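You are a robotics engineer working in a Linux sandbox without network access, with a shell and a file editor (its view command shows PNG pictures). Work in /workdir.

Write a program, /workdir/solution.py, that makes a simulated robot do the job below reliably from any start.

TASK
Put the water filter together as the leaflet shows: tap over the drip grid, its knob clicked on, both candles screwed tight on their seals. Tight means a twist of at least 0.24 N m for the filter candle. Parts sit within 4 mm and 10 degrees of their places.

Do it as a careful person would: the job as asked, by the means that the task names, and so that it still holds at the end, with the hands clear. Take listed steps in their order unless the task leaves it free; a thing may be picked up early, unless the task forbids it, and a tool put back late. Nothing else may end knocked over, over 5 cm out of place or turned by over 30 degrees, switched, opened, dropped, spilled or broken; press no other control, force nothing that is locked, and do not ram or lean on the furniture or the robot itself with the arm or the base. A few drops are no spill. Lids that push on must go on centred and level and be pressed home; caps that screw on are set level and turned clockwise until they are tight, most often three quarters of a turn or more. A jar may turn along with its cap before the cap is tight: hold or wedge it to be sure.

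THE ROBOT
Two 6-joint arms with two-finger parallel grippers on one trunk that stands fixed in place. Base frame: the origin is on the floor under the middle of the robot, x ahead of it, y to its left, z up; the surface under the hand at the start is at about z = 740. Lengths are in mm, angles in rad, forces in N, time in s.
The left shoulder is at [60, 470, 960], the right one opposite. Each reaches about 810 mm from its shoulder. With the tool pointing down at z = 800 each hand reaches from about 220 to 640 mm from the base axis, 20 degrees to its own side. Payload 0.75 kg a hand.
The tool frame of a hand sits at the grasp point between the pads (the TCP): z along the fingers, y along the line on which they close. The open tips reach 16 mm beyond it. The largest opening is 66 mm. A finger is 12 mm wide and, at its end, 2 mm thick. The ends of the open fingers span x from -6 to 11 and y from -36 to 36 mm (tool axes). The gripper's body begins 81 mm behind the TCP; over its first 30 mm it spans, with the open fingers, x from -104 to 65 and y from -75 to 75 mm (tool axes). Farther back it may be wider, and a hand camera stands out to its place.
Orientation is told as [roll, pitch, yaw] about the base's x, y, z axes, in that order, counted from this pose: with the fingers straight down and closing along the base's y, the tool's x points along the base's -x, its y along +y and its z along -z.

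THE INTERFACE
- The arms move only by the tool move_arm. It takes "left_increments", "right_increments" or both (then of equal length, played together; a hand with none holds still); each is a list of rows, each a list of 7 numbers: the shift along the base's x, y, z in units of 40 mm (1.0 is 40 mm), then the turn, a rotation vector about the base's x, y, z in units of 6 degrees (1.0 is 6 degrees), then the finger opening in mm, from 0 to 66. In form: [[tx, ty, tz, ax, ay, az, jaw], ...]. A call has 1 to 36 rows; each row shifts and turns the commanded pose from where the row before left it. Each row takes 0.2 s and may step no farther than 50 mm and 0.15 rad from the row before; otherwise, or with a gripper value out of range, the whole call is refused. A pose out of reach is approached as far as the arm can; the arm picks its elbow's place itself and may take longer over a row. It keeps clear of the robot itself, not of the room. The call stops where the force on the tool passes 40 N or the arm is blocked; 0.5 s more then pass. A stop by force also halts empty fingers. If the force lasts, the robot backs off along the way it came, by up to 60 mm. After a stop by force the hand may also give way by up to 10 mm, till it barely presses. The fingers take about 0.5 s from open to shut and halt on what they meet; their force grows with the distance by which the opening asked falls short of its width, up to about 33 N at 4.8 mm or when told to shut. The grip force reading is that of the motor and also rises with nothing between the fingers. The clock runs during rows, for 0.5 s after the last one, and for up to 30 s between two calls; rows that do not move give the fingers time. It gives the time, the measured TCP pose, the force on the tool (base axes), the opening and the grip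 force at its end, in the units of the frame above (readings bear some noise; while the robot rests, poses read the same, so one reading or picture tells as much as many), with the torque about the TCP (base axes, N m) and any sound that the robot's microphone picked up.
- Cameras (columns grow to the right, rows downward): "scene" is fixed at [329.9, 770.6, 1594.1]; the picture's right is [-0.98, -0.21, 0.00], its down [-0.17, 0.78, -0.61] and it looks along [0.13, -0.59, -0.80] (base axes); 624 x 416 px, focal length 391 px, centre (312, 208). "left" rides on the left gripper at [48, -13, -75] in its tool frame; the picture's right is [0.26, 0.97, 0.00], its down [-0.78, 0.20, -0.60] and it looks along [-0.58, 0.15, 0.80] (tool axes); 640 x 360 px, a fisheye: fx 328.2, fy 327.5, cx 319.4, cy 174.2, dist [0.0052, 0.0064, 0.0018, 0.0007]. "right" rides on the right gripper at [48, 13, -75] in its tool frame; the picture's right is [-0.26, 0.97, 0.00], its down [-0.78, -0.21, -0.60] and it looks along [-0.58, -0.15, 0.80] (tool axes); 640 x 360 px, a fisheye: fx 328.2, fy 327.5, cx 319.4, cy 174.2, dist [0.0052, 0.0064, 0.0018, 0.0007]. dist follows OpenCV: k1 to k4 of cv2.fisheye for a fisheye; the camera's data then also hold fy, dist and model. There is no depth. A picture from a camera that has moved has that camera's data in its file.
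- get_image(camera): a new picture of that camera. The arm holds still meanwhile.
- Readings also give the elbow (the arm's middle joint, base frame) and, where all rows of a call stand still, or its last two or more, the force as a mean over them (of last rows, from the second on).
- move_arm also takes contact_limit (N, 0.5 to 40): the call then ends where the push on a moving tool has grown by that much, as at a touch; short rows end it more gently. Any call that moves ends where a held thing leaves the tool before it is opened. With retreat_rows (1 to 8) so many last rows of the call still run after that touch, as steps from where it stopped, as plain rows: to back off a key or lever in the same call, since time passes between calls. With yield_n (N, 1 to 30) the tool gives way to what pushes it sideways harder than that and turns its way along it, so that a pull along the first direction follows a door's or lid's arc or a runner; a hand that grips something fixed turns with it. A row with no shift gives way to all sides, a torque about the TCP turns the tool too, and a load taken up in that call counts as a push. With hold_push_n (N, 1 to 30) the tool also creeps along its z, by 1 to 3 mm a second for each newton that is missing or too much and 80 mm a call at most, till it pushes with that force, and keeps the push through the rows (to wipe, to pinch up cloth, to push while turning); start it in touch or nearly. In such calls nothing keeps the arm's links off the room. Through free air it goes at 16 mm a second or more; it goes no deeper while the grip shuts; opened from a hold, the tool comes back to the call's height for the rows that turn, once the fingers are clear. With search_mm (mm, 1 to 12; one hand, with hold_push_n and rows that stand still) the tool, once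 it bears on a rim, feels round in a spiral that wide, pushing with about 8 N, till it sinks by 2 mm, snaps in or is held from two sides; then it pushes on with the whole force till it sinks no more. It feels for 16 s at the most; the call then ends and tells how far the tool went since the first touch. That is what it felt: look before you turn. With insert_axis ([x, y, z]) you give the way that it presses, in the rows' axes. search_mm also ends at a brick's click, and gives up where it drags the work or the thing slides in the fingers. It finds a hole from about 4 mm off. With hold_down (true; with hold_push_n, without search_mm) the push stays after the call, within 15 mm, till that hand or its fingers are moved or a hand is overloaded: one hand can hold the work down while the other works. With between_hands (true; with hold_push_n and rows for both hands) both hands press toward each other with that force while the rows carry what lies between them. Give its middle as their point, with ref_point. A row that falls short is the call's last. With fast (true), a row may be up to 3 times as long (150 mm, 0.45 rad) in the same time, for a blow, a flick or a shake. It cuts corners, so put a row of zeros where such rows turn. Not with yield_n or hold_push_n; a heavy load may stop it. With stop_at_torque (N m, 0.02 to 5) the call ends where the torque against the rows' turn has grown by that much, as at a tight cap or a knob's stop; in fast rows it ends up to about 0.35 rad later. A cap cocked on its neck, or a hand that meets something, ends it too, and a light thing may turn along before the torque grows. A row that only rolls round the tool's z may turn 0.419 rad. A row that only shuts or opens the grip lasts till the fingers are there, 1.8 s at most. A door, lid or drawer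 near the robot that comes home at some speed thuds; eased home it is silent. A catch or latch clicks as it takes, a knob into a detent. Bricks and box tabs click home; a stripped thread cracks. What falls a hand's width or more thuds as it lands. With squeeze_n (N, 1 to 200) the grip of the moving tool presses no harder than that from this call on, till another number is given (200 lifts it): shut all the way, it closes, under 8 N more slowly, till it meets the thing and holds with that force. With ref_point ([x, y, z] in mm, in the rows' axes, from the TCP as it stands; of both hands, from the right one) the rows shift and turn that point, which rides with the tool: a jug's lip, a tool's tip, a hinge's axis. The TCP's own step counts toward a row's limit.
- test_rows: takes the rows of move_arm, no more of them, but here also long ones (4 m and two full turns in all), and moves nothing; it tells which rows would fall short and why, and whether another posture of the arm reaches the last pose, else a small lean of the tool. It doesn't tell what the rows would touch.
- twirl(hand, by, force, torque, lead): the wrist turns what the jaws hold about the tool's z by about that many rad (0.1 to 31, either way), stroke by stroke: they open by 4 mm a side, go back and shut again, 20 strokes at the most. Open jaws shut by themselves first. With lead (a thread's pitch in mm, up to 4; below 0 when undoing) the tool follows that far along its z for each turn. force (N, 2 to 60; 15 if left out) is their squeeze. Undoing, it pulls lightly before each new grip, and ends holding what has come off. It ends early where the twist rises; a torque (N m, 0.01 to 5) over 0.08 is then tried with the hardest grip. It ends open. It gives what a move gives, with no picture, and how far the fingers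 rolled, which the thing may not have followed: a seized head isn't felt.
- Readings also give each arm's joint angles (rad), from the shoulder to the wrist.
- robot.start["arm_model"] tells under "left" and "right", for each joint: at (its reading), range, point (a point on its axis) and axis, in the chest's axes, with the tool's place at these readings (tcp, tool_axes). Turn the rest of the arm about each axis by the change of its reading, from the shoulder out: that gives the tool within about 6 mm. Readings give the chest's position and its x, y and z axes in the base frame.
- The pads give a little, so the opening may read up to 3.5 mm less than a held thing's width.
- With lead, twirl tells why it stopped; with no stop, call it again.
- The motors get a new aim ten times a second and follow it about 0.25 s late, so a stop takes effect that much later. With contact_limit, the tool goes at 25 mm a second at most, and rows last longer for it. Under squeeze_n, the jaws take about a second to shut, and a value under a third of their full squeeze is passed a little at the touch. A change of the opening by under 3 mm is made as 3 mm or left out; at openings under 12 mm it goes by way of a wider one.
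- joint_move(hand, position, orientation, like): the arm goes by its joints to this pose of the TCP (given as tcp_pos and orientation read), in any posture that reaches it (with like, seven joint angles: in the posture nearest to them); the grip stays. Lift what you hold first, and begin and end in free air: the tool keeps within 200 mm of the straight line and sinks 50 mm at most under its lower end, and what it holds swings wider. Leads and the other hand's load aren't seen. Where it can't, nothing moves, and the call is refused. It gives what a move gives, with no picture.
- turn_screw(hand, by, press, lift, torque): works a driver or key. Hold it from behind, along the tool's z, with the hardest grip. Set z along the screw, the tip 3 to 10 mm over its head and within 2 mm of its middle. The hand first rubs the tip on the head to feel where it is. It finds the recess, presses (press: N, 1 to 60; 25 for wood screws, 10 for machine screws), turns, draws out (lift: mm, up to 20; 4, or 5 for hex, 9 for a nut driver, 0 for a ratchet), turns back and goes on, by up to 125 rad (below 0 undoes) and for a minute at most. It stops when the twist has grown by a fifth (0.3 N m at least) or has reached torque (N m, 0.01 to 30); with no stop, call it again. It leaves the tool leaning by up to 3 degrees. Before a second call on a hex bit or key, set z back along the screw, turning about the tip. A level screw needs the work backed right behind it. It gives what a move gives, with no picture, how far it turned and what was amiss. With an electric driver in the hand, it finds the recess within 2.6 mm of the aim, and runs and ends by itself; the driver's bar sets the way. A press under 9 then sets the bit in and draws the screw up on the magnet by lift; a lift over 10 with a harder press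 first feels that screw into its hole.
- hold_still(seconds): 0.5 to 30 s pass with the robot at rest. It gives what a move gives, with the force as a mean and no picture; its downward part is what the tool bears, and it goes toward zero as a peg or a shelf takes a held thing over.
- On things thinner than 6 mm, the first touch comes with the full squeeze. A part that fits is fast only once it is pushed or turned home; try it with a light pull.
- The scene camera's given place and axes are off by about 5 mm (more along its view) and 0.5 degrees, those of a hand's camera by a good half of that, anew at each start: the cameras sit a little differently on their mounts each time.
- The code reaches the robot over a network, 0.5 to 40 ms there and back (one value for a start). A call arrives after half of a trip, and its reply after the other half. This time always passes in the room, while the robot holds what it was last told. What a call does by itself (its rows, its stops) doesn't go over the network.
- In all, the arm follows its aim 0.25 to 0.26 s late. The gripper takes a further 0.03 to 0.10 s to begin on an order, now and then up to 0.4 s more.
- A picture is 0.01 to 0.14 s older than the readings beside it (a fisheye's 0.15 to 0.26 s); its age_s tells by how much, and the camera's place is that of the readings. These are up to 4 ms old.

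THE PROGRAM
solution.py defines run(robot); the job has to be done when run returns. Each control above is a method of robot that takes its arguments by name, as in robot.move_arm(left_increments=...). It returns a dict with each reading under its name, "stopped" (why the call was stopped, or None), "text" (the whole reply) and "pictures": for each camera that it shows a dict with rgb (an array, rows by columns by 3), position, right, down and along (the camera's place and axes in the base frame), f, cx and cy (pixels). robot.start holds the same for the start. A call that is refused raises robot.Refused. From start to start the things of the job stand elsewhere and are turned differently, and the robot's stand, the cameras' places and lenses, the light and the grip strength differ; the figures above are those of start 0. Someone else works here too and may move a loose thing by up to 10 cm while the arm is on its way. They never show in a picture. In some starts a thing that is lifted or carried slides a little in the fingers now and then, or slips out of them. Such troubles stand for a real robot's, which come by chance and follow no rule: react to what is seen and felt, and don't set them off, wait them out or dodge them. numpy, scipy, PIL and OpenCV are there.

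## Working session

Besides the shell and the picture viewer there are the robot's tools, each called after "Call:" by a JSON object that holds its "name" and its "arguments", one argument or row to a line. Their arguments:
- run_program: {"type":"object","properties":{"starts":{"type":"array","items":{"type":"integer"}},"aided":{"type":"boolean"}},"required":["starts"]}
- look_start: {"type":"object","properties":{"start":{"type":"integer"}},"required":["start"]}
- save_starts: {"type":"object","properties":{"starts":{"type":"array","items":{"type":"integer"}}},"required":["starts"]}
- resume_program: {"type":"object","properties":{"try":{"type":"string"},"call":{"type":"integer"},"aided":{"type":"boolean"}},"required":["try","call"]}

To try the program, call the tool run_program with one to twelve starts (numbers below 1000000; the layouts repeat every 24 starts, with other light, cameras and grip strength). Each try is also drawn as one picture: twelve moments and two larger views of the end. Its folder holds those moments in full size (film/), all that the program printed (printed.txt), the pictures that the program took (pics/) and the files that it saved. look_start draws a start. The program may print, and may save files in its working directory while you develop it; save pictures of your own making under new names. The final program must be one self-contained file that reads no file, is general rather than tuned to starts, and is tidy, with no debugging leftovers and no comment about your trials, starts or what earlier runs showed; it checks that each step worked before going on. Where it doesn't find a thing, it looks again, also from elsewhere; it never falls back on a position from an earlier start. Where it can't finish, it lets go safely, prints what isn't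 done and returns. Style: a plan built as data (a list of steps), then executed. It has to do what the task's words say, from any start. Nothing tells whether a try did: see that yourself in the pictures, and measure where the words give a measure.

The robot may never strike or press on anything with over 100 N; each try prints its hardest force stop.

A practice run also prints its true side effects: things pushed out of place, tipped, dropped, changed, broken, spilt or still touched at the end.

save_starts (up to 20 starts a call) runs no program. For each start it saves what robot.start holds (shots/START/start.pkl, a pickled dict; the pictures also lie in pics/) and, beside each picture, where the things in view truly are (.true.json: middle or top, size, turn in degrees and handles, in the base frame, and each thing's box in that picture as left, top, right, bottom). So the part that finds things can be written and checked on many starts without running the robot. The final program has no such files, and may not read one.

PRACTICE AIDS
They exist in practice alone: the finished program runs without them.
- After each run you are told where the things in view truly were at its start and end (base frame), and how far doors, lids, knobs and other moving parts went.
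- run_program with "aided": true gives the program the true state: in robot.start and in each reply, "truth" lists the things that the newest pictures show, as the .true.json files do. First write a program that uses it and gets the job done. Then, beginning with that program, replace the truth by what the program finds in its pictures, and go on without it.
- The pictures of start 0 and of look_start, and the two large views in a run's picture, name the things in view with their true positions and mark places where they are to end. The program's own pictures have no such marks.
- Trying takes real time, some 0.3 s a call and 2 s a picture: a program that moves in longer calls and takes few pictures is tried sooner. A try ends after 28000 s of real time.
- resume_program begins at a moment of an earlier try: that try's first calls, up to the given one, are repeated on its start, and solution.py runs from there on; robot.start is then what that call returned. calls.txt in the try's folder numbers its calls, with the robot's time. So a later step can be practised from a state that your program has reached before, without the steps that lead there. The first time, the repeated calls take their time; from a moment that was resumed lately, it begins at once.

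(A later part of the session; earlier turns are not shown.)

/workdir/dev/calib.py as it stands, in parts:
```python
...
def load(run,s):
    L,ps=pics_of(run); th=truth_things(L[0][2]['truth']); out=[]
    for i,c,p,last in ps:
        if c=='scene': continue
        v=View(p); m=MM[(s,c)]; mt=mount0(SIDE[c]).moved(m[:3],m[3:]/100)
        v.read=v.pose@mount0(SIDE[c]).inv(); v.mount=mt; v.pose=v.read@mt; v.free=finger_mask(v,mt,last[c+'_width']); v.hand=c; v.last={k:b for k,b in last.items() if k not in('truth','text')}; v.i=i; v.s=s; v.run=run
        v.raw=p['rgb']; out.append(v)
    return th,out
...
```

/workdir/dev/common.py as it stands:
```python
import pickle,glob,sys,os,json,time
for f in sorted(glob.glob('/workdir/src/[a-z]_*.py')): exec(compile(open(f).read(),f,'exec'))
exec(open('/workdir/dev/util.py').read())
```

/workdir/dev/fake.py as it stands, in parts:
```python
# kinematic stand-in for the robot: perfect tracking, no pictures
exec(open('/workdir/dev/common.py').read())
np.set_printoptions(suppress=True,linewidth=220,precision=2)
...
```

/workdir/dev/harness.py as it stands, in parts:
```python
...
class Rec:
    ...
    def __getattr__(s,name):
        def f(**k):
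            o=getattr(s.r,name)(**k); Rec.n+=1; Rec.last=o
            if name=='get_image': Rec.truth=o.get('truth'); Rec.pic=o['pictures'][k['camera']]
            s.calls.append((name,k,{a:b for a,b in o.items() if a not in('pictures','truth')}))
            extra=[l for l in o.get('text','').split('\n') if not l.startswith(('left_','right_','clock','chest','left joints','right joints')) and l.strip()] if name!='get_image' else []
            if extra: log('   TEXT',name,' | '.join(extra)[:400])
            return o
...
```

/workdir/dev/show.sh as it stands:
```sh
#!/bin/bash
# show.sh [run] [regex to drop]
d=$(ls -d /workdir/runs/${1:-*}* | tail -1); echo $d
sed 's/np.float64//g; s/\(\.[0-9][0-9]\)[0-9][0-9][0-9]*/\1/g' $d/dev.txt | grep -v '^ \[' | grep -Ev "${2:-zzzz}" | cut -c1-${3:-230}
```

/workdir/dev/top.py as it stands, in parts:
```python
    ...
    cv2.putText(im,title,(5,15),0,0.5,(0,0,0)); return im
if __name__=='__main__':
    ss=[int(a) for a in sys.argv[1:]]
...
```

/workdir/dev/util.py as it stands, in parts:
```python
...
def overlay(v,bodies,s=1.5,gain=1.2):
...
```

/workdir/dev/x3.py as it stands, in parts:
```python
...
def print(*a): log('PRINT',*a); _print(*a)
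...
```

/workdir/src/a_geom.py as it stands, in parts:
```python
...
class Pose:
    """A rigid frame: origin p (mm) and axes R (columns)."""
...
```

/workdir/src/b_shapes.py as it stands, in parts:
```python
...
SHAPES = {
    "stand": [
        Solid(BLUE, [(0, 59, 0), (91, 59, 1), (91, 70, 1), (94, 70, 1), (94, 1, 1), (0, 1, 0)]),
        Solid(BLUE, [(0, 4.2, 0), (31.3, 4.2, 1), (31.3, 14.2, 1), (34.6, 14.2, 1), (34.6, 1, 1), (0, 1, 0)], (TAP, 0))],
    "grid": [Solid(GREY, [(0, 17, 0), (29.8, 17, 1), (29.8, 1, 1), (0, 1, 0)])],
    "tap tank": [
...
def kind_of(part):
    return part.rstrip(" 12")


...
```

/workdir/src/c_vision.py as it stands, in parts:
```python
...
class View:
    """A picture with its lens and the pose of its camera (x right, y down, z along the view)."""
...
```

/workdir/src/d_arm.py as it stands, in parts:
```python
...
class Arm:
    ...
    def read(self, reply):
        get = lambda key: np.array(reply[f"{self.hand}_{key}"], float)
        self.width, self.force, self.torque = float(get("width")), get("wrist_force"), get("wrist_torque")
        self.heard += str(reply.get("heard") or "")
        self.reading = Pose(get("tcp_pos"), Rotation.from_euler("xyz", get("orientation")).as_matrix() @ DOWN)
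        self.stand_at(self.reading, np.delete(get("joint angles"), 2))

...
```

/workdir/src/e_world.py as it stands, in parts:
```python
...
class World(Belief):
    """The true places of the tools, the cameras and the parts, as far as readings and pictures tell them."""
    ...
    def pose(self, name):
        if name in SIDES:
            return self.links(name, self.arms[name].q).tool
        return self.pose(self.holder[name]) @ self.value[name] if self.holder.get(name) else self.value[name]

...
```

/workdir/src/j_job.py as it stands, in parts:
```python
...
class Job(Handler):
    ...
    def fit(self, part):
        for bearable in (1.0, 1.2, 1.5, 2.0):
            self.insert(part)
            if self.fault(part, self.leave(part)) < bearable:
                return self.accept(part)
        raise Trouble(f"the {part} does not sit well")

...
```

```bash
cd /workdir; dev/show.sh 022_start4 'zzz' 240 | sed -n '/STEP 3/,$p' | head -130
```

```text
 669 #144 STEP 3 set the tap tank on the stand, its tap over the grid clock 
 674 #145   look36 s [-1.2  0.6 -1.4] [-0. -1. -0.] stand:48/0.51 m1.7 e-2.3,7.5,-0.1
 674 #145 SEEK []
 674 #145 INSERT tap tank
 674 #145 PICK tap tank Grasp(hand='left', bearing=3.14, side=1, lean=0.52)
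 684 #146   mv l 27 [592 320 892] err [-1.5  0.9 -9. ] [ 0 12  7 -2 -5 -7] F [-1  0 -2] w 21.2  
 687 #147   look37 left [-0.1 -0.2 -0.6] [-2.  3.  2.] tap tank:147/0.43 m1.2 e-0.4,4.9,0.0
 690 #148   mv l 3 [593 320 873] err [ 0.6  1.  -4.1] [ -1  13 -11  -2   6   1] F [-4  0 -2] w 21.2  
 692 #149   mv l 2 [593 320 873] err [ 0.5 -0.2 -2. ] [ 1  7 -7 -3  3  2] F [-3  1 -3] w 21.2  
 694 #150   mv l 5 [593 319 846] err [-1.6  0.8 -2.7] [-1  1  7  0 -2  2] F [12 -1 -2] w 21.2  
 696 #151   mv l 1 [593 319 846] err [-1.   0.1 -2.2] [ 0  1  6  1 -3  2] F [-1  1 -4] w 21.2  
 697 #152   mv l 1 [593 319 846] err [0.7 0.1 1.2] [ 0  1 -6 -1  4  7] F [16 -1 -1] w 21.2  
 703 #154   mv l 4 [594 320 870] err [ 2.1 -0.6  4.1] [ 0 -6 -1  3 -6  2] F [14 -1 -3] w 3.2  
 706 #155   look38 left [ 0.  -0.1 -0.2] [-0.  1.  1.] tap tank*:123/0.42 m3.4 e-0.7,5.9,1.4; stand:10/0.10 m0.0 e-2.3,7.5,-0.1
 723 #157   mv l 37 [ 289 -137  942] err [0.8 0.  4.7] [-1 -9  4 -1 -5  3] F [-6 15 -9] w 3.2  
 726 #158   look39 left [ 0.4 -0.2  1. ] [-4. -1.  1.] tap tank*:132/0.28 m6.6 e1.0,7.1,3.2; stand:83/0.28 m0.0 e-2.3,7.4,-0.1
 732 #159   mv l 5 [ 288 -138  924] err [-1.3 -0.2  2.2] [  2 -10  13   2 -12   3] F [ 3 -9 -2] w 3.2  
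 735 #160   look40 left [-0.1  0.1 -0.6] [ 1.  1. -0.] tap tank*:133/0.28 m0.2 e1.0,7.9,2.7 t0.2/1; stand:133/0.22 m0.0 e-2.3,7.4,-0.1
 735 #160   look41 left [-0.  0. -0.] [-0. -0. -0.] tap tank*:137/0.41 m0.4 e0.8,7.4,2.4 t0.3/1; stand:138/0.23 m0.0 e-2.3,7.4,-0.1
 741 #161   mv l 2 [ 288 -133  923] err [-0.7 -0.5 -2. ] [ 1  3  2  2 -4 -6] F [  6 -14  -3] w 3.2  
 743 #162   mv l 1 [ 288 -133  923] err [-0.1 -0.2  0.1] [ 1  1 -3 -4  3  2] F [-4  8 -6] w 3.2  
 747 #163   mv l 1 [ 289 -134  924] err [1.8 0.1 1.1] [-3  0 -4  1  1  0] F [  8 -17  -2] w 3.2  
 750 #164   mv l 1 [ 289 -134  924] err [-0.8 -0.3  1.2] [ 1  0 -4  2  5  0] F [-5 13 -9] w 3.2  
 750 #164 offered [ 1.  15.1]
 750 #164 LOWER tap tank [[-1.    0.04  0.  ]
 767 #165   mv l 26 [ 288 -134  907] err [1.3 1.5 4.6] [ -1 -12   9  -6  -2  -3] F [ 2 -5 -6] w 3.2 push 
 767 #165 lowered [2.5 2.9]
 767 #165 LEAVE tap tank
 774 #167   mv l 6 [ 289 -131  955] err [-1.3  5.  -5. ] [ -3 -12  34   8  -6  -4] F [  7 -18   4] w 11.2  
 777 #168   mv l 8 [ 304  -40 1014] err [-1.6  0.7 -4. ] [ 1  4  2  5  6 -1] F [  6 -14   6] w 65.9  
 780 #169   look42 left [-0.4  0.5 -0.4] [1. 2. 1.] tap tank:385/0.55 m5.0 e1.9,4.1,0.4; stand:238/0.47 m3.5 e1.3,5.1,-0.1
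 780 #169 FAULT tap tank 0.21 [0.6 0.7] tilt 0.002 yaw -0.4
 780 #169    TRUE filter stand [348.0, -135.0, 776.0] -92.0 0 [740.0, 812.0]
 780 #169    TRUE tap tank [355.0, -133.0, 861.0] -95.0 0 [802.0, 920.0]
 780 #169 === STATE 169 before step 4
 780 #169 STEP 4 click the knob on the tap clock 
 783 #170   look43 s [ 0.3  0.3 -0.2] [-0.  0. -0.] stand:35/0.69 m0.2 e1.4,5.0,-0.1; tap tank:30/0.55 m0.4 e1.8,3.8,-0.2
 783 #170 SEEK []
 783 #170 INSERT knob
 783 #170 PICK knob Grasp(hand='left', bearing=3.14, side=1, lean=0.39)
 789 #171   mv l 18 [448 346 794] err [-1.8  1.1 -2.1] [-2  6 -2 -5  8  2] F [ 0 -1 -1] w 43.9  
 791 #172   look44 left [-0.5  0.4 -0.3] [2. 2. 1.] stand:128/0.57 m0.1 e1.3,4.9,-0.1; knob:91/0.56 m1.5 e-0.8,5.3,-0.2; candle 1:30/0.38 m0.0 e2.6,4.8,-0.1; tap tank:7/0.12 m0.1 e1.7,3.7,-0.2
 795 #173   mv l 4 [449 346 774] err [ 1.   0.6 -1. ] [-2  5 -4  0  1  2] F [-3  0 -4] w 43.9  
 798 #174   mv l 3 [449 346 757] err [-0.7 -0.2  0.2] [ 2 -1  0 -5  2  9] F [0 1 0] w 43.9  
 804 #176   mv l 4 [449 346 779] err [1.7 0.  2.1] [ -2  -5   0   6  -2 -10] F [-3 -1 -1] w 24.5  
 807 #177   look45 left [ 0.1 -0.7  0.5] [-1. -1. -4.] stand:78/0.62 m0.1 e1.3,4.9,-0.0; knob*:65/0.67 m1.5 e-0.5,6.4,1.4 t1.1/0; candle 1:29/0.37 m0.0 e2.6,4.8,-0.1
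 828 #179   mv l 45 [ 250 -144  899] err [-0.6  0.3 -1.2] [-1  1  2  5  0 -1] F [-2 10 -4] w 24.5  
 830 #180   look46 left [ 0.3 -0.3  0.1] [-2. -1.  1.] tap tank:206/0.25 m0.3 e1.6,3.8,0.0; stand:184/0.33 m0.1 e1.4,4.9,0.1; knob*:66/0.68 m0.6 e1.5,3.2,1.5 t0.8/1; candle 2:22/0.30 m0.0 e4.2,5.0,0.1; candle tank:16/0.22 m0.0 e2.1,5.1,0.1
 836 #181   mv l 3 [ 249 -142  885] err [-0.9  0.4 -0.3] [ 0 -3  6  4 -2 -3] F [ 1 -4 -2] w 24.5  
 839 #182   look47 left [-0.1 -0.1 -0.1] [-1.  1.  0.] stand:182/0.33 m0.1 e1.4,4.9,0.1; tap tank:168/0.29 m0.1 e1.6,3.8,0.1; knob*:66/0.65 m0.0 e1.6,3.4,0.6 t0.2/1; candle 2:24/0.30 m0.0 e4.2,5.0,0.1; candle tank:16/0.19 m0.0 e2.1,5.1,0.1;
 844 #183   mv l 1 [ 249 -142  883] err [-0.4  0.4  3.2] [ 1 -7  3  0  2  1] F [ 1 -5  0] w 24.5  
 847 #184   mv l 1 [ 249 -142  883] err [-0.7 -0.7  5.5] [ 1 -4 -9  2 10  1] F [ 1 -5  0] w 24.5  
 851 #185   mv l 2 [ 249 -142  883] err [-0.   0.4 -3.4] [-1  4  1  4 -2 -2] F [ 0 -2 -2] w 24.5  
 854 #186   mv l 1 [ 249 -142  883] err [ 0.1  1.2 -0.1] [-1 -7 13  2 -7 -4] F [  6 -18   2] w 24.5  
 854 #186 offered [ 1.3 13.9]
 854 #186 LOWER knob [[ 0.87 -0.5   0.  ]
 868 #187   mv l 26 [ 249 -142  867] err [-0.4 -0.4  2.7] [ 2 -5  2 -4 -1 -5] F [ 2 -6 -2] w 24.5 push 
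 868 #187 lowered [0.5 0.7]
 868 #187 STEADY tap tank right 0.02
 878 #188   mv r 16 [ 468 -132  960] err [-0.3  0.6 -0.4] [ 1 -2  5  1 -7  1] F [11 10  4] w 20.2  
 881 #189   look48 right [-0.5  0.1 -0.4] [-1.  0.  1.] stand:148/0.42 m0.5 e1.9,4.7,0.2; tap tank:114/0.38 m0.9 e2.6,3.8,0.3; grid:5/0.07 m0.5 e1.7,-4.7,-0.1
 887 #190   mv r 4 [ 469 -132  940] err [-1.3  0.5  1.9] [ 3 -2 -3 -1  7  2] F [2 2 0] w 20.2  
 889 #191   mv r 1 [ 469 -132  940] err [ 0.4 -0.8  0. ] [-1  1 -1 -3  2  1] F [10  8  2] w 20.2  
 893 #192   mv r 5 [ 470 -132  913] err [-0.1  0.  -0.3] [ 0  0  1  0 -2  3] F [3 3 0] w 20.2  
 902 #194   mv r 1 [ 470 -132  913] err [ 0.1 -0.  -0.1] [ 0  0  1  0 -1 -5] F [ 6  5 15] w 2.5 push 
 907 #195   mv l 1 [ 249 -142  870] err [-1.2  0.4 -1. ] [ 1  3 -3  4  7 -6] F [ 2 -8 23] w 24.8 push 
 913 #196   mv l 1 [ 247 -142  869] err [-0.6  1.2 -0.8] [  0   5  -9   4  16 -14] F [ 3 -9 30] w 24.8 push 
 918 #197    TEXT move_arm stops so far: 1, the hardest at 40 N | stopped in row 8 (left hand): the force on the tool passed its limit at 40 N (the readings are from after the stop); the commanded pose is now the measured one
 918 #197   mv l 1 [ 247 -141  868] err [-0.3  0.5  0.3] [ -1  11 -25   9  28 -19] F [-4 16 -3] w 24.8 push stopped in row 8 (left hand): the force on the tool passed its limit at 40 N (the readings are from after the stop); the commanded p
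 918 #197 PRINT Trouble in 'click the knob on the tap': the left hand was stopped (stopped in row 8 (left hand): the force on the tool passed its limit at 40 N (the readings are from after the stop); the commanded pose is now the measured o
 918 #197 EMPTY_HANDS
 923 #198    TEXT move_arm stops so far: 1, the hardest at 40 N
 927 #199    TEXT move_arm stops so far: 1, the hardest at 40 N
 927 #199   mv r 9 [ 471 -132  987] err [ 2.8  1.6 20.4] [  0 -14 -42  -2  16  -4] F [-12 -11  -8] w 12.6  
 937 #200    TEXT move_arm stops so far: 1, the hardest at 40 N
 937 #200   mv r 16 [ 326 -479 1011] err [ 2.4  0.3 17.3] [ 24 -17 -41 -31  36  23] F [-2  1 -4] w 12.6  
 939 #201    TEXT joint_move stops so far: 1, the hardest at 40 N
 939 #201 SET_DOWN knob [450 355 740]
 952 #202    TEXT move_arm stops so far: 1, the hardest at 40 N
 958 #203    TEXT move_arm stops so far: 1, the hardest at 40 N
 958 #203   mv l 46 [446 347 774] err [ 1.2  1.9 -6.3] [ -2  19  -6  -2 -10  -8] F [-4  2 -1] w 24.8  
 961 #204    TEXT move_arm stops so far: 1, the hardest at 40 N
 961 #204   mv l 3 [446 347 756] err [ 1.4 -0.9  0.4] [  0   1  -2  14  -1 -12] F [-4  1 13] w 24.5 push 
 964 #205    TEXT move_arm stops so far: 1, the hardest at 40 N
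 967 #206    TEXT move_arm stops so far: 1, the hardest at 40 N
 967 #206   mv l 6 [449 346 802] err [ 1.5 -0.4 -2.3] [  0   9  -5   5  -5 -10] F [ 3 -2 -1] w 34.6  
 969 #207   look49 left [-0.2  0.1  0. ] [ 0.  1. -0.] knob:77/0.49 m1.9 e-0.6,4.7,-0.1
 974 #208    TEXT move_arm stops so far: 1, the hardest at 40 N
 974 #208   mv l 13 [ 332  470 1010] err [-1.3  1.4  1. ] [-3 -9  6 -3 -3 -2] F [ 0 -1  1] w 34.6  
 975 #209    TEXT joint_move stops so far: 1, the hardest at 40 N
 977 #210   look50 s [-0.5  0.1 -0. ] [ 0. -0. -0.] tap tank:105/0.52 m0.4 e-0.0,3.2,0.4; stand:78/0.59 m0.3 e1.2,3.7,0.2; grid:9/0.56 m0.3 e1.0,-4.5,-0.1
 977 #210 SEEK []
 977 #210 INSERT knob
 978 #210 PICK knob Grasp(hand='left', bearing=3.14, side=1, lean=0.39)
 985 #211    TEXT move_arm stops so far: 1, the hardest at 40 N
 985 #211   mv l 13 [448 348 794] err [ 2.1  0.1 -0.3] [-1  4 -7 -1  0 -2] F [7 1 0] w 43.6  
 988 #212   look51 left [-0.5 -0.7  0.2] [-2.  3. -2.] stand:128/0.55 m0.0 e1.2,3.6,0.2; knob:90/0.61 m0.5 e-0.2,4.4,-0.2; candle 1:30/0.36 m0.0 e2.6,4.8,-0.1; tap tank:7/0.08 m0.0 e-0.0,3.1,0.3
 991 #213    TEXT move_arm stops so far: 1, the hardest at 40 N
 991 #213   mv l 4 [448 348 773] err [-2.  -0.4 -1.1] [ 3  0  5 -1 -3  5] F [-5  1 -2] w 43.6  
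 993 #214    TEXT move_arm stops so far: 1, the hardest at 40 N
 993 #214   mv l 1 [449 348 773] err [1.1 0.3 0.8] [-1  1 -5 -2  5 -2] F [ 5  0 -1] w 43.6  
 995 #215    TEXT move_arm stops so far: 1, the hardest at 40 N
 995 #215   mv l 1 [448 348 773] err [1.  0.6 0.4] [-1  1 -4 -4  2 -1] F [ 6  1 -1] w 43.6  
 997 #216    TEXT move_arm stops so far: 1, the hardest at 40 N
 997 #216   mv l 4 [448 348 756] err [-2.3  1.2  0.2] [-1 -5 10 -1 -4 -3] F [-5 -1 -1] w 43.6  
 999 #217    TEXT move_arm stops so far: 1, the hardest at 40 N
 999 #217   mv l 1 [449 348 756] err [-0.4 -0.1  0.1] [ 1 -1  2 -1 -1  3] F [-9  0  0] w 43.6  
1002 #218    TEXT move_arm stops so far: 1, the hardest at 40 N
1007 #219    TEXT move_arm stops so far: 1, the hardest at 40 N
1007 #219   mv l 4 [449 348 778] err [ 0.1 -0.1 -0.1] [-1  0  2  5 -3 -7] F [-3  0 -1] w 24.8  
1009 #220   look52 left [0.2 0.3 0. ] [ 0. -1.  1.] stand:79/0.63 m0.0 e1.2,3.6,0.2; knob*:64/0.63 m1.6 e-0.7,6.7,1.4 t1.0/0; candle 1:29/0.36 m0.0 e2.6,4.8,-0.1; tap tank:4/0.08 m0.0 e-0.0,3.1,0.4
1024 #221    TEXT move_arm stops so far: 1, the hardest at 40 N
1030 #222    TEXT move_arm stops so far: 1, the hardest at 40 N
1030 #222   mv l 45 [ 250 -140  898] err [-1.3  0.6 -0.2] [ 1 -1  1  3  4  1] F [-3 14 -4] w 24.8  
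1033 #223   look53 left [0.2 0.3 0.6] [-0.  0.  2.] stand:219/0.27 m0.7 e1.5,3.0,0.2; tap tank:115/0.23 m0.4 e0.1,2.8,0.4; candle tank:67/0.27 m0.1 e2.3,5.2,0.1; knob*:63/0.68 m0.4 e1.1,4.2,1.4 t0.2/1
1037 #224    TEXT move_arm stops so far: 1, the hardest at 40 N
1037 #224   mv l 3 [ 250 -141  883] err [ 1.1 -0.7  2.3] [ -2   3 -14   2  10  -4] F [ 1 -7  0] w 24.8  
1040 #225   look54 left [-0.2 -0.3  0.5] [-2. -0. -0.] stand:182/0.21 m0.1 e1.5,2.9,0.2; tap tank:94/0.28 m0.1 e0.1,2.7,0.3; knob*:64/0.67 m0.1 e1.6,4.3,1.5 t0.1/1; candle tank:66/0.34 m0.0 e2.3,5.2,0.1; grid:12/0.12 m0.1 e1.2,-4.9,-0.1
1044 #226    TEXT move_arm stops so far: 1, the hardest at 40 N
1044 #226   mv l 2 [ 251 -141  880] err [ 0.8 -0.5 -1. ] [-1  1  2  0 -7 -4] F [-1  7 -2] w 24.8  
1046 #227    TEXT move_arm stops so far: 1, the hardest at 40 N
1046 #227   mv l 1 [ 250 -141  880] err [ 0.6 -0.9  1.9] [-1  1 -7  2  2 -3] F [ 2 -8  1] w 24.8  
1048 #228    TEXT move_arm stops so far: 1, the hardest at 40 N
1048 #228   mv l 1 [ 250 -141  880] err [-0.   1.7 -2.3] [-1  1  4  0  3  4] F [-4 16 -4] w 24.8  
1050 #229    TEXT move_arm stops so far: 1, the hardest at 40 N
1050 #229   mv l 1 [ 251 -141  880] err [ 0.2 -0.2 -1.4] [ 0  0  5  0 -7  2] F [ 0  0 -2] w 24.8  
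1050 #229 offered [ 0.2 12.8]
1050 #229 LOWER knob [[ 0.73 -0.68  0.  ]
1064 #230    TEXT move_arm stops so far: 1, the hardest at 40 N
1064 #230   mv l 26 [ 250 -141  864] err [-1.2 -0.6  3.4] [ 3 -8  5 -4 -3 -2] F [  8 -27   2] w 24.8 push 
```

```bash
cd /workdir; sed -i "s/l.startswith(('left_',/l.startswith(('stops so far','left_',/" dev/harness.py; sed -i "s/grep -v '^ \\\\\['/grep -v '^ \\\\[' | grep -v 'TEXT [a-z_]* stops so far: [0-9]*, the hardest at [0-9]* N\$'/" dev/show.sh; cat dev/show.sh; dev/show.sh 022_start4 'mv . [0-9]+ .*w [0-9.]+ +$' 250 | sed -n '/#229 offered/,$p' | head -90
```

```text
#!/bin/bash
# show.sh [run] [regex to drop]
d=$(ls -d /workdir/runs/${1:-*}* | tail -1); echo $d
sed 's/np.float64//g; s/\(\.[0-9][0-9]\)[0-9][0-9][0-9]*/\1/g' $d/dev.txt | grep -v '^ \[' | grep -v 'TEXT [a-z_]* stops so far: [0-9]*, the hardest at [0-9]* N$' | grep -Ev "${2:-zzzz}" | cut -c1-${3:-230}
1050 #229 offered [ 0.2 12.8]
1050 #229 LOWER knob [[ 0.73 -0.68  0.  ]
1064 #230   mv l 26 [ 250 -141  864] err [-1.2 -0.6  3.4] [ 3 -8  5 -4 -3 -2] F [  8 -27   2] w 24.8 push 
1064 #230 lowered [1.2 1.4]
1064 #230 STEADY tap tank right 0.01
1084 #232   look55 right [-0.5 -0.1 -0.6] [-2.  2.  0.] stand:161/0.40 m1.2 e2.5,3.4,0.2; tap tank:111/0.35 m2.0 e2.1,3.2,0.4; grid:5/0.11 m1.2 e2.2,-4.4,-0.0
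1112 #239   mv r 1 [ 472 -131  915] err [-0.  -0.  -0.1] [ 0 -1  2  0 -3 -2] F [ 6  4 13] w 2.5 push 
1118 #240   mv l 1 [ 249 -141  867] err [-0.8  1.9 -3.6] [ 0  3  3  2  6 -6] F [  8 -20  23] w 25.2 push 
1124 #241   mv l 1 [ 248 -140  864] err [-0.7  1.7 -1.1] [  0   3  -4   2  14 -11] F [  5 -16  29] w 25.2 push 
1130 #242    TEXT move_arm stops so far: 2, the hardest at 44 N | stopped in row 8 (left hand): the force on the tool passed its limit at 44 N (the readings are from after the stop); the commanded pose is now the measured one
1130 #242   mv l 1 [ 248 -138  863] err [-0.2  0.  -1.6] [  0   8 -12   0  11 -17] F [-5 16 -4] w 25.2 push stopped in row 8 (left hand): the force on the tool passed its limit at 44 N (the readings are from after the stop); the commanded pose is now
1130 #242 PRINT Trouble in 'click the knob on the tap': the left hand was stopped (stopped in row 8 (left hand): the force on the tool passed its limit at 44 N (the readings are from after the stop); the commanded pose is now the measured one)
1130 #242 EMPTY_HANDS
1151 #246 SET_DOWN knob [450 355 740]
1180 #249   mv l 4 [446 348 754] err [-0.   0.1  1.6] [-1 -3 -2 -4  9  9] F [-10   4  19] w 24.8 push 
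1189 #252   look56 left [ 0.4 -0.3  0.7] [ 0. -2. -1.] knob:81/0.51 m3.0 e0.3,4.4,-0.1; stand:35/0.58 m0.1 e1.5,2.7,0.3
1200 #255   look57 s [ 0.3 -0.1  0.3] [0. 0. 0.] tap tank:105/0.53 m0.0 e2.2,2.5,0.4; stand:78/0.62 m0.0 e1.5,2.7,0.3; grid:9/0.60 m0.7 e1.1,-1.8,-0.0
1200 #255 SEEK []
1200 #255 INSERT knob
1200 #255 PICK knob Grasp(hand='left', bearing=3.14, side=1, lean=0.39)
1210 #257   look58 left [0.2 0.1 0.2] [-1.  0.  1.] stand:131/0.57 m0.1 e1.4,2.7,0.3; knob:89/0.63 m1.2 e-0.9,4.7,-0.2; candle 1:30/0.36 m0.0 e2.6,4.8,-0.1; tap tank:8/0.17 m0.0 e2.2,2.5,0.5
1228 #263   look59 left [ 0.2 -0.2  0.2] [-0. -1. -1.] stand:81/0.64 m0.1 e1.4,2.7,0.3; knob*:62/0.65 m1.9 e-0.2,6.1,1.9 t0.9/1; candle tank:53/0.38 m0.0 e2.3,5.1,0.1; candle 1:29/0.35 m0.0 e2.7,4.8,-0.1; tap tank:5/0.11 m0.0 e2.1,2.5,0.5
1255 #266   look60 left [ 0.6 -0.1 -0.1] [-1. -1.  1.] stand:226/0.26 m0.2 e1.2,2.8,0.3; tap tank:122/0.25 m0.1 e2.1,2.6,0.5; candle tank:73/0.26 m0.0 e2.3,5.1,0.1; knob*:62/0.68 m0.4 e1.7,4.5,1.3 t0.5/1
1262 #268   look61 left [-0.1  0.4 -1.6] [ 5.  1. -0.] stand:186/0.30 m0.1 e1.2,2.9,0.3; tap tank:100/0.23 m0.0 e2.1,2.6,0.5; candle tank:68/0.15 m0.0 e2.3,5.1,0.1; knob*:62/0.67 m0.0 e1.8,4.7,-1.4 t0.2/1; grid:13/0.03 m0.1 e0.9,-1.7,-0.0
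1276 #272 offered [ 0.4 11.7]
1276 #272 LOWER knob [[ 0.56 -0.83  0.  ]
1292 #273   mv l 26 [ 252 -140  867] err [-0.8  1.2 -0.6] [ 2 -1  3 -5  5 -1] F [-2  9 -5] w 24.5 push 
1292 #273 lowered [ 1.6 -2.6]
1292 #273 STEADY tap tank right 0.01
1307 #275   look62 right [-0.2  0.3 -0.7] [-1.  0.  0.] stand:157/0.41 m0.3 e1.5,3.0,0.3; tap tank:98/0.42 m0.3 e2.2,2.9,0.6; grid:5/0.06 m0.5 e1.1,-2.1,0.0
1320 #279   mv r 1 [ 472 -132  914] err [ 0.1  0.  -0.1] [ 0 -1  2  0 -3  3] F [13 11 17] w 2.5 push 
1324 #280   mv l 1 [ 251 -139  866] err [-1.2  1.1 -1. ] [  0  -1   4   6   3 -13] F [  7 -27  24] w 24.5 push 
1330 #281   mv l 1 [ 250 -138  865] err [ 0.   2.5 -3.4] [ -1   6  -3   0  14 -11] F [ 0  0 26] w 24.5 push 
1335 #282    TEXT move_arm stops so far: 3, the hardest at 44 N | stopped in row 8 (left hand): the force on the tool passed its limit at 40 N (the readings are from after the stop); the commanded pose is now the measured one
1335 #282   mv l 1 [ 250 -136  862] err [-0.3  1.  -0.4] [  0   5 -10   1  16 -14] F [-3 10 -2] w 24.5 push stopped in row 8 (left hand): the force on the tool passed its limit at 40 N (the readings are from after the stop); the commanded pose is now
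1335 #282 PRINT Trouble in 'click the knob on the tap': the left hand was stopped (stopped in row 8 (left hand): the force on the tool passed its limit at 40 N (the readings are from after the stop); the commanded pose is now the measured one)
1335 #282 EMPTY_HANDS
1355 #286 SET_DOWN knob [450 355 740]
1384 #289   mv l 3 [447 349 756] err [0.5 0.2 1.4] [ 0 -5  3  1 -4 -5] F [-7  4 14] w 24.5 push 
1391 #292   look63 left [-0.   0.   0.4] [-0. -0. -1.] knob:82/0.62 m4.5 e-0.6,5.1,-0.1; stand:39/0.64 m0.2 e1.5,3.1,0.4
1400 #295   look64 s [ 0.  -0.1  0.4] [0. 0. 0.] tap tank:105/0.52 m0.2 e0.5,3.0,0.6; stand:77/0.61 m0.2 e1.7,3.1,0.4; grid:10/0.56 m0.4 e1.4,-3.2,0.0
1400 #295 SEEK []
1400 #295 INSERT knob
1400 #295 PICK knob Grasp(hand='left', bearing=3.14, side=1, lean=0.39)
1409 #297   look65 left [-0.1 -0.   0.1] [-0.  1.  0.] stand:131/0.55 m0.0 e1.6,3.1,0.4; knob:86/0.63 m0.5 e-1.0,5.3,-0.2; candle 1:31/0.39 m0.0 e2.6,4.9,-0.1; tap tank:8/0.14 m0.0 e0.5,3.0,0.6
1423 #303   look66 left [ 0.  -0.2  0.1] [-0. -0. -1.] stand:82/0.66 m0.0 e1.6,3.1,0.4; knob*:65/0.65 m1.6 e-1.0,6.7,0.9; candle 1:29/0.36 m0.0 e2.6,4.9,-0.0; tap tank:5/0.11 m0.0 e0.5,2.9,0.6
1447 #306   look67 left [ 0.3  0.4 -1.9] [4. 2. 1.] tap tank:211/0.28 m0.1 e0.4,3.1,0.6; stand:190/0.23 m0.3 e1.5,3.3,0.4; knob*:66/0.68 m0.2 e1.9,5.2,-1.0 t1.4/1
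1453 #308   look68 left [-0.4 -0.6  1.9] [-5. -1. -1.] stand:184/0.30 m0.1 e1.5,3.2,0.4; tap tank:171/0.27 m0.0 e0.5,3.0,0.6; knob*:65/0.65 m0.0 e0.9,4.0,0.5 t0.7/1; candle tank:16/0.11 m0.0 e2.3,5.3,0.2; grid:11/0.03 m0.1 e1.3,-3.2,0.1
1464 #312 offered [ 1.5 12.3]
1464 #312 LOWER knob [[ 0.11 -0.99  0.  ]
1475 #313   mv l 26 [ 253 -142  867] err [-2.5  0.9 -4.1] [ 2  1  9  7 -4  2] F [  3 -11  -2] w 24.8 push 
1475 #313 lowered [ 2.7 -6. ]
1475 #313 STEADY tap tank right 0.02
1488 #315   look69 right [-0.3  0.4 -0.4] [-0.  0.  1.] stand:156/0.41 m1.0 e2.5,3.5,0.4; tap tank:105/0.44 m1.2 e1.7,3.3,0.7; grid:5/0.01 m1.6 e2.2,-1.8,0.1
1509 #321   mv r 1 [ 472 -131  913] err [ 0.1  0.3 -0.1] [ 0  1 -1  0  0  8] F [-2 -4 10] w 2.5 push 
1514 #322    TEXT move_arm stops so far: 4, the hardest at 44 N | stopped in row 7 (left hand): the force on the tool passed its limit at 40 N (the readings are from after the stop); the commanded pose is now the measured one
1514 #322   mv l 1 [ 250 -141  863] err [-0.7  0.8 -3.2] [  1   5  -1  -1   3 -16] F [-4 16 -3] w 24.8 push stopped in row 7 (left hand): the force on the tool passed its limit at 40 N (the readings are from after the stop); the commanded pose is now
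1514 #322 PRINT Trouble in 'click the knob on the tap': the left hand was stopped (stopped in row 7 (left hand): the force on the tool passed its limit at 40 N (the readings are from after the stop); the commanded pose is now the measured one)
1514 #322 EMPTY_HANDS
1536 #326 SET_DOWN knob [450 355 740]
1562 #329   mv l 3 [446 347 756] err [1.5 0.2 1.5] [ 0 -3 -1 -4 -3  6] F [-12   3  15] w 24.8 push 
1570 #332   look70 left [-0.2 -0.   0.2] [ 0.  0. -0.] knob:76/0.50 m1.9 e0.2,5.0,-0.1
1579 #335   look71 s [ 0.2 -0.   0.3] [0. 0. 0.] tap tank:106/0.53 m0.0 e2.7,2.4,0.7; stand:77/0.61 m0.1 e2.5,3.6,0.4; grid:9/0.55 m1.0 e2.2,-0.7,0.1
1579 #335 SEEK []
1579 #335 INSERT knob
1579 #335 PICK knob Grasp(hand='left', bearing=3.14, side=1, lean=0.39)
1587 #337   look72 left [0.2 0.  0.3] [-1. -0.  1.] stand:128/0.55 m0.1 e2.4,3.5,0.4; knob:88/0.63 m0.8 e-0.7,5.1,-0.2; candle 1:30/0.38 m0.0 e2.6,5.0,-0.0; tap tank:9/0.07 m0.1 e2.6,2.4,0.7
1601 #343   look73 left [-0.2 -0.1 -0.2] [ 1.  1. -2.] stand:83/0.64 m0.0 e2.4,3.5,0.4; knob*:64/0.59 m2.0 e-0.6,6.3,1.5 t1.0/1; candle 1:29/0.37 m0.0 e2.6,5.0,-0.0; tap tank:5/0.13 m0.0 e2.6,2.4,0.7
1622 #346   look74 left [0.3 0.  0.7] [-1. -1.  1.] stand:226/0.28 m0.3 e2.4,3.2,0.5; tap tank:121/0.23 m0.1 e2.6,2.3,0.7; candle tank:68/0.29 m0.0 e2.3,5.3,0.2; knob*:64/0.66 m0.9 e1.4,4.8,1.3 t0.4/1
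1629 #348   look75 left [0.1 0.1 0.1] [0. 0. 0.] stand:192/0.23 m0.3 e2.4,3.0,0.5; tap tank:92/0.26 m0.1 e2.7,2.1,0.7; candle tank:58/0.29 m0.0 e2.3,5.3,0.2; knob*:63/0.67 m0.1 e1.0,4.8,1.0 t0.4/1; grid:13/0.02 m0.1 e2.1,-1.1,0.1
1642 #352 offered [1.6 9.1]
1642 #352 LOWER knob [[-0.14 -0.99  0.  ]
1652 #353   mv l 26 [ 253 -139  865] err [-1.1  1.8 -2.2] [ 1 -4 14 -1 -4 -8] F [-2  6 -6] w 24.5 push 
1652 #353 lowered [ 2.2 -4.2]
1652 #353 STEADY tap tank right 0.01
1666 #355   look76 right [-0.2  0.2 -0.5] [-0.  0.  0.] stand:167/0.43 m0.5 e2.8,3.3,0.5; tap tank:93/0.53 m0.5 e2.5,2.6,0.7; grid:5/0.09 m0.4 e2.5,-0.9,0.2
1684 #361   mv r 1 [ 473 -131  913] err [-0.3  0.3 -0.2] [ 0 -2  5  1 -5  9] F [ 5  5 17] w 2.5 push 
1690 #362   mv l 1 [ 252 -137  863] err [-1.6  2.8 -4.7] [ 2 -1 15 -2 -2 -7] F [  5 -18  23] w 24.1 push 
1696 #363   mv l 1 [ 251 -135  858] err [-0.4  1.1  0. ] [  0  -2   2   1   5 -21] F [-2 10 26] w 24.1 push 
1703 #364   mv l 1 [ 250 -133  858] err [-0.1  0.6 -0.5] [  0   5 -11   0  14 -22] F [-4 16 35] w 24.1 push 
1703 #364 PRINT Trouble in 'click the knob on the tap': the knob does not click
1703 #364 STAND_DOWN
1703 #364 EMPTY_HANDS
1710 #366    TEXT move_arm stops so far: 5, the hardest at 44 N | stopped in row 6 (left hand): the force on the tool passed its limit at 40 N (the readings are from after the stop); the commanded pose is now the measured one
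1710 #366   mv r 9 [ 469 -129  983] err [ -6.2   1.3 -55.5] [   6    8  171    9 -153   -9] F [9 7 4] w 12.6  stopped in row 6 (left hand): the force on the tool passed its limit at 40 N (the readings are from after the stop); the commanded pose is n
1710 #366 PRINT Trouble in standing down: the right hand was stopped (stopped in row 6 (left hand): the force on the tool passed its limit at 40 N (the readings are from after the stop); the commanded pose is now the measured one)
1715 #367    TEXT move_arm left hand out of reach, approached as far as the arm can: row 7 (row 7: the arm is stretched; short by 21.0 mm and 0.0 rad) | stops so far: 5, the hardest at 44 N
1734 #370 PRINT Not done from click the knob on the tap
1735 #371    TRUE filter stand [351.0, -133.0, 776.0] -91.0 0 [740.0, 812.0]
1735 #371    TRUE drip grid [256.0, -132.0, 755.0] 134.0 0 [746.0, 764.0]
```

```bash
cd /workdir; cat > dev/ov.py <<'E'
# ov.py run n [n...]: overlay of the belief after fitting on snapshot n
exec(open('/workdir/dev/common.py').read())
class A: pass
def world_of(run,n):
    d=pickle.load(open(f'/workdir/runs/{run}/snap/{n}.pkl','rb')); W=World.__new__(World)
    W.value={k:(Pose(v[1],v[2]) if isinstance(v,tuple) else v) for k,v in d['value'].items()}; W.index=d['index']; W.cov=d['cov']; W.holder=d['holder']; W.arms={}
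    for h,(q,s,w) in d['arms'].items(): a=A(); a.q,a.sense,a.width,a.hand,a.travelled=q,s,w,h,0; W.arms[h]=a
    v=View(d['pic']); v.camera=d['camera']; return W,v,d
if __name__=='__main__':
    ims=[]
    for n in sys.argv[2:]:
        raw=n.endswith('r'); n=n.rstrip('r')
        W,v,d=world_of(sys.argv[1],n); seen=W.fit(v)
        print(n,{p:(round(s.samples),round(s.match,2)) for p,s in seen.items()})
        im=overlay(v,[] if raw else [(SHAPES[kind_of(p)],W.pose(p)) for p in W.parts],s=1.5,gain=1.4); im=cv2.resize(im,(960,540)); cv2.putText(im,n,(5,20),0,0.7,(0,255,255),2); ims.append(im)
    if len(ims)%2 and len(ims)>1: ims.append(0*ims[0])
    cv2.imwrite('/tmp/ov.png',ims[0] if len(ims)==1 else np.vstack([np.hstack(ims[i:i+2]) for i in range(0,len(ims),2)]))
E
OMP_NUM_THREADS=1 python3 dev/ov.py 022_start4 39 40 47 48
```

```text
39 {'tap tank': (132, np.float64(0.28)), 'candle tank': (121, np.float64(0.59)), 'stand': (83, np.float64(0.28)), 'lid': (79, np.float64(0.55)), 'candle 1': (47, np.float64(0.72)), 'seal 1': (35, np.float64(0.55)), 'candle 2': (32, np.float64(0.62))}
40 {'tap tank': (133, np.float64(0.28)), 'stand': (133, np.float64(0.22)), 'candle tank': (105, np.float64(0.63)), 'lid': (83, np.float64(0.56)), 'candle 1': (47, np.float64(0.73)), 'seal 1': (36, np.float64(0.64)), 'candle 2': (33, np.float64(0.65))}
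47 {'stand': (182, np.float64(0.33)), 'tap tank': (168, np.float64(0.29)), 'lid': (81, np.float64(0.65)), 'knob': (66, np.float64(0.65)), 'candle 2': (24, np.float64(0.3)), 'candle tank': (16, np.float64(0.19)), 'grid': (14, np.float64(0.07))}
48 {'candle tank': (315, np.float64(0.7)), 'stand': (148, np.float64(0.42)), 'tap tank': (114, np.float64(0.38)), 'dish': (54, np.float64(0.53)), 'cartridge': (7, np.float64(0.63)), 'grid': (5, np.float64(0.07))}
```

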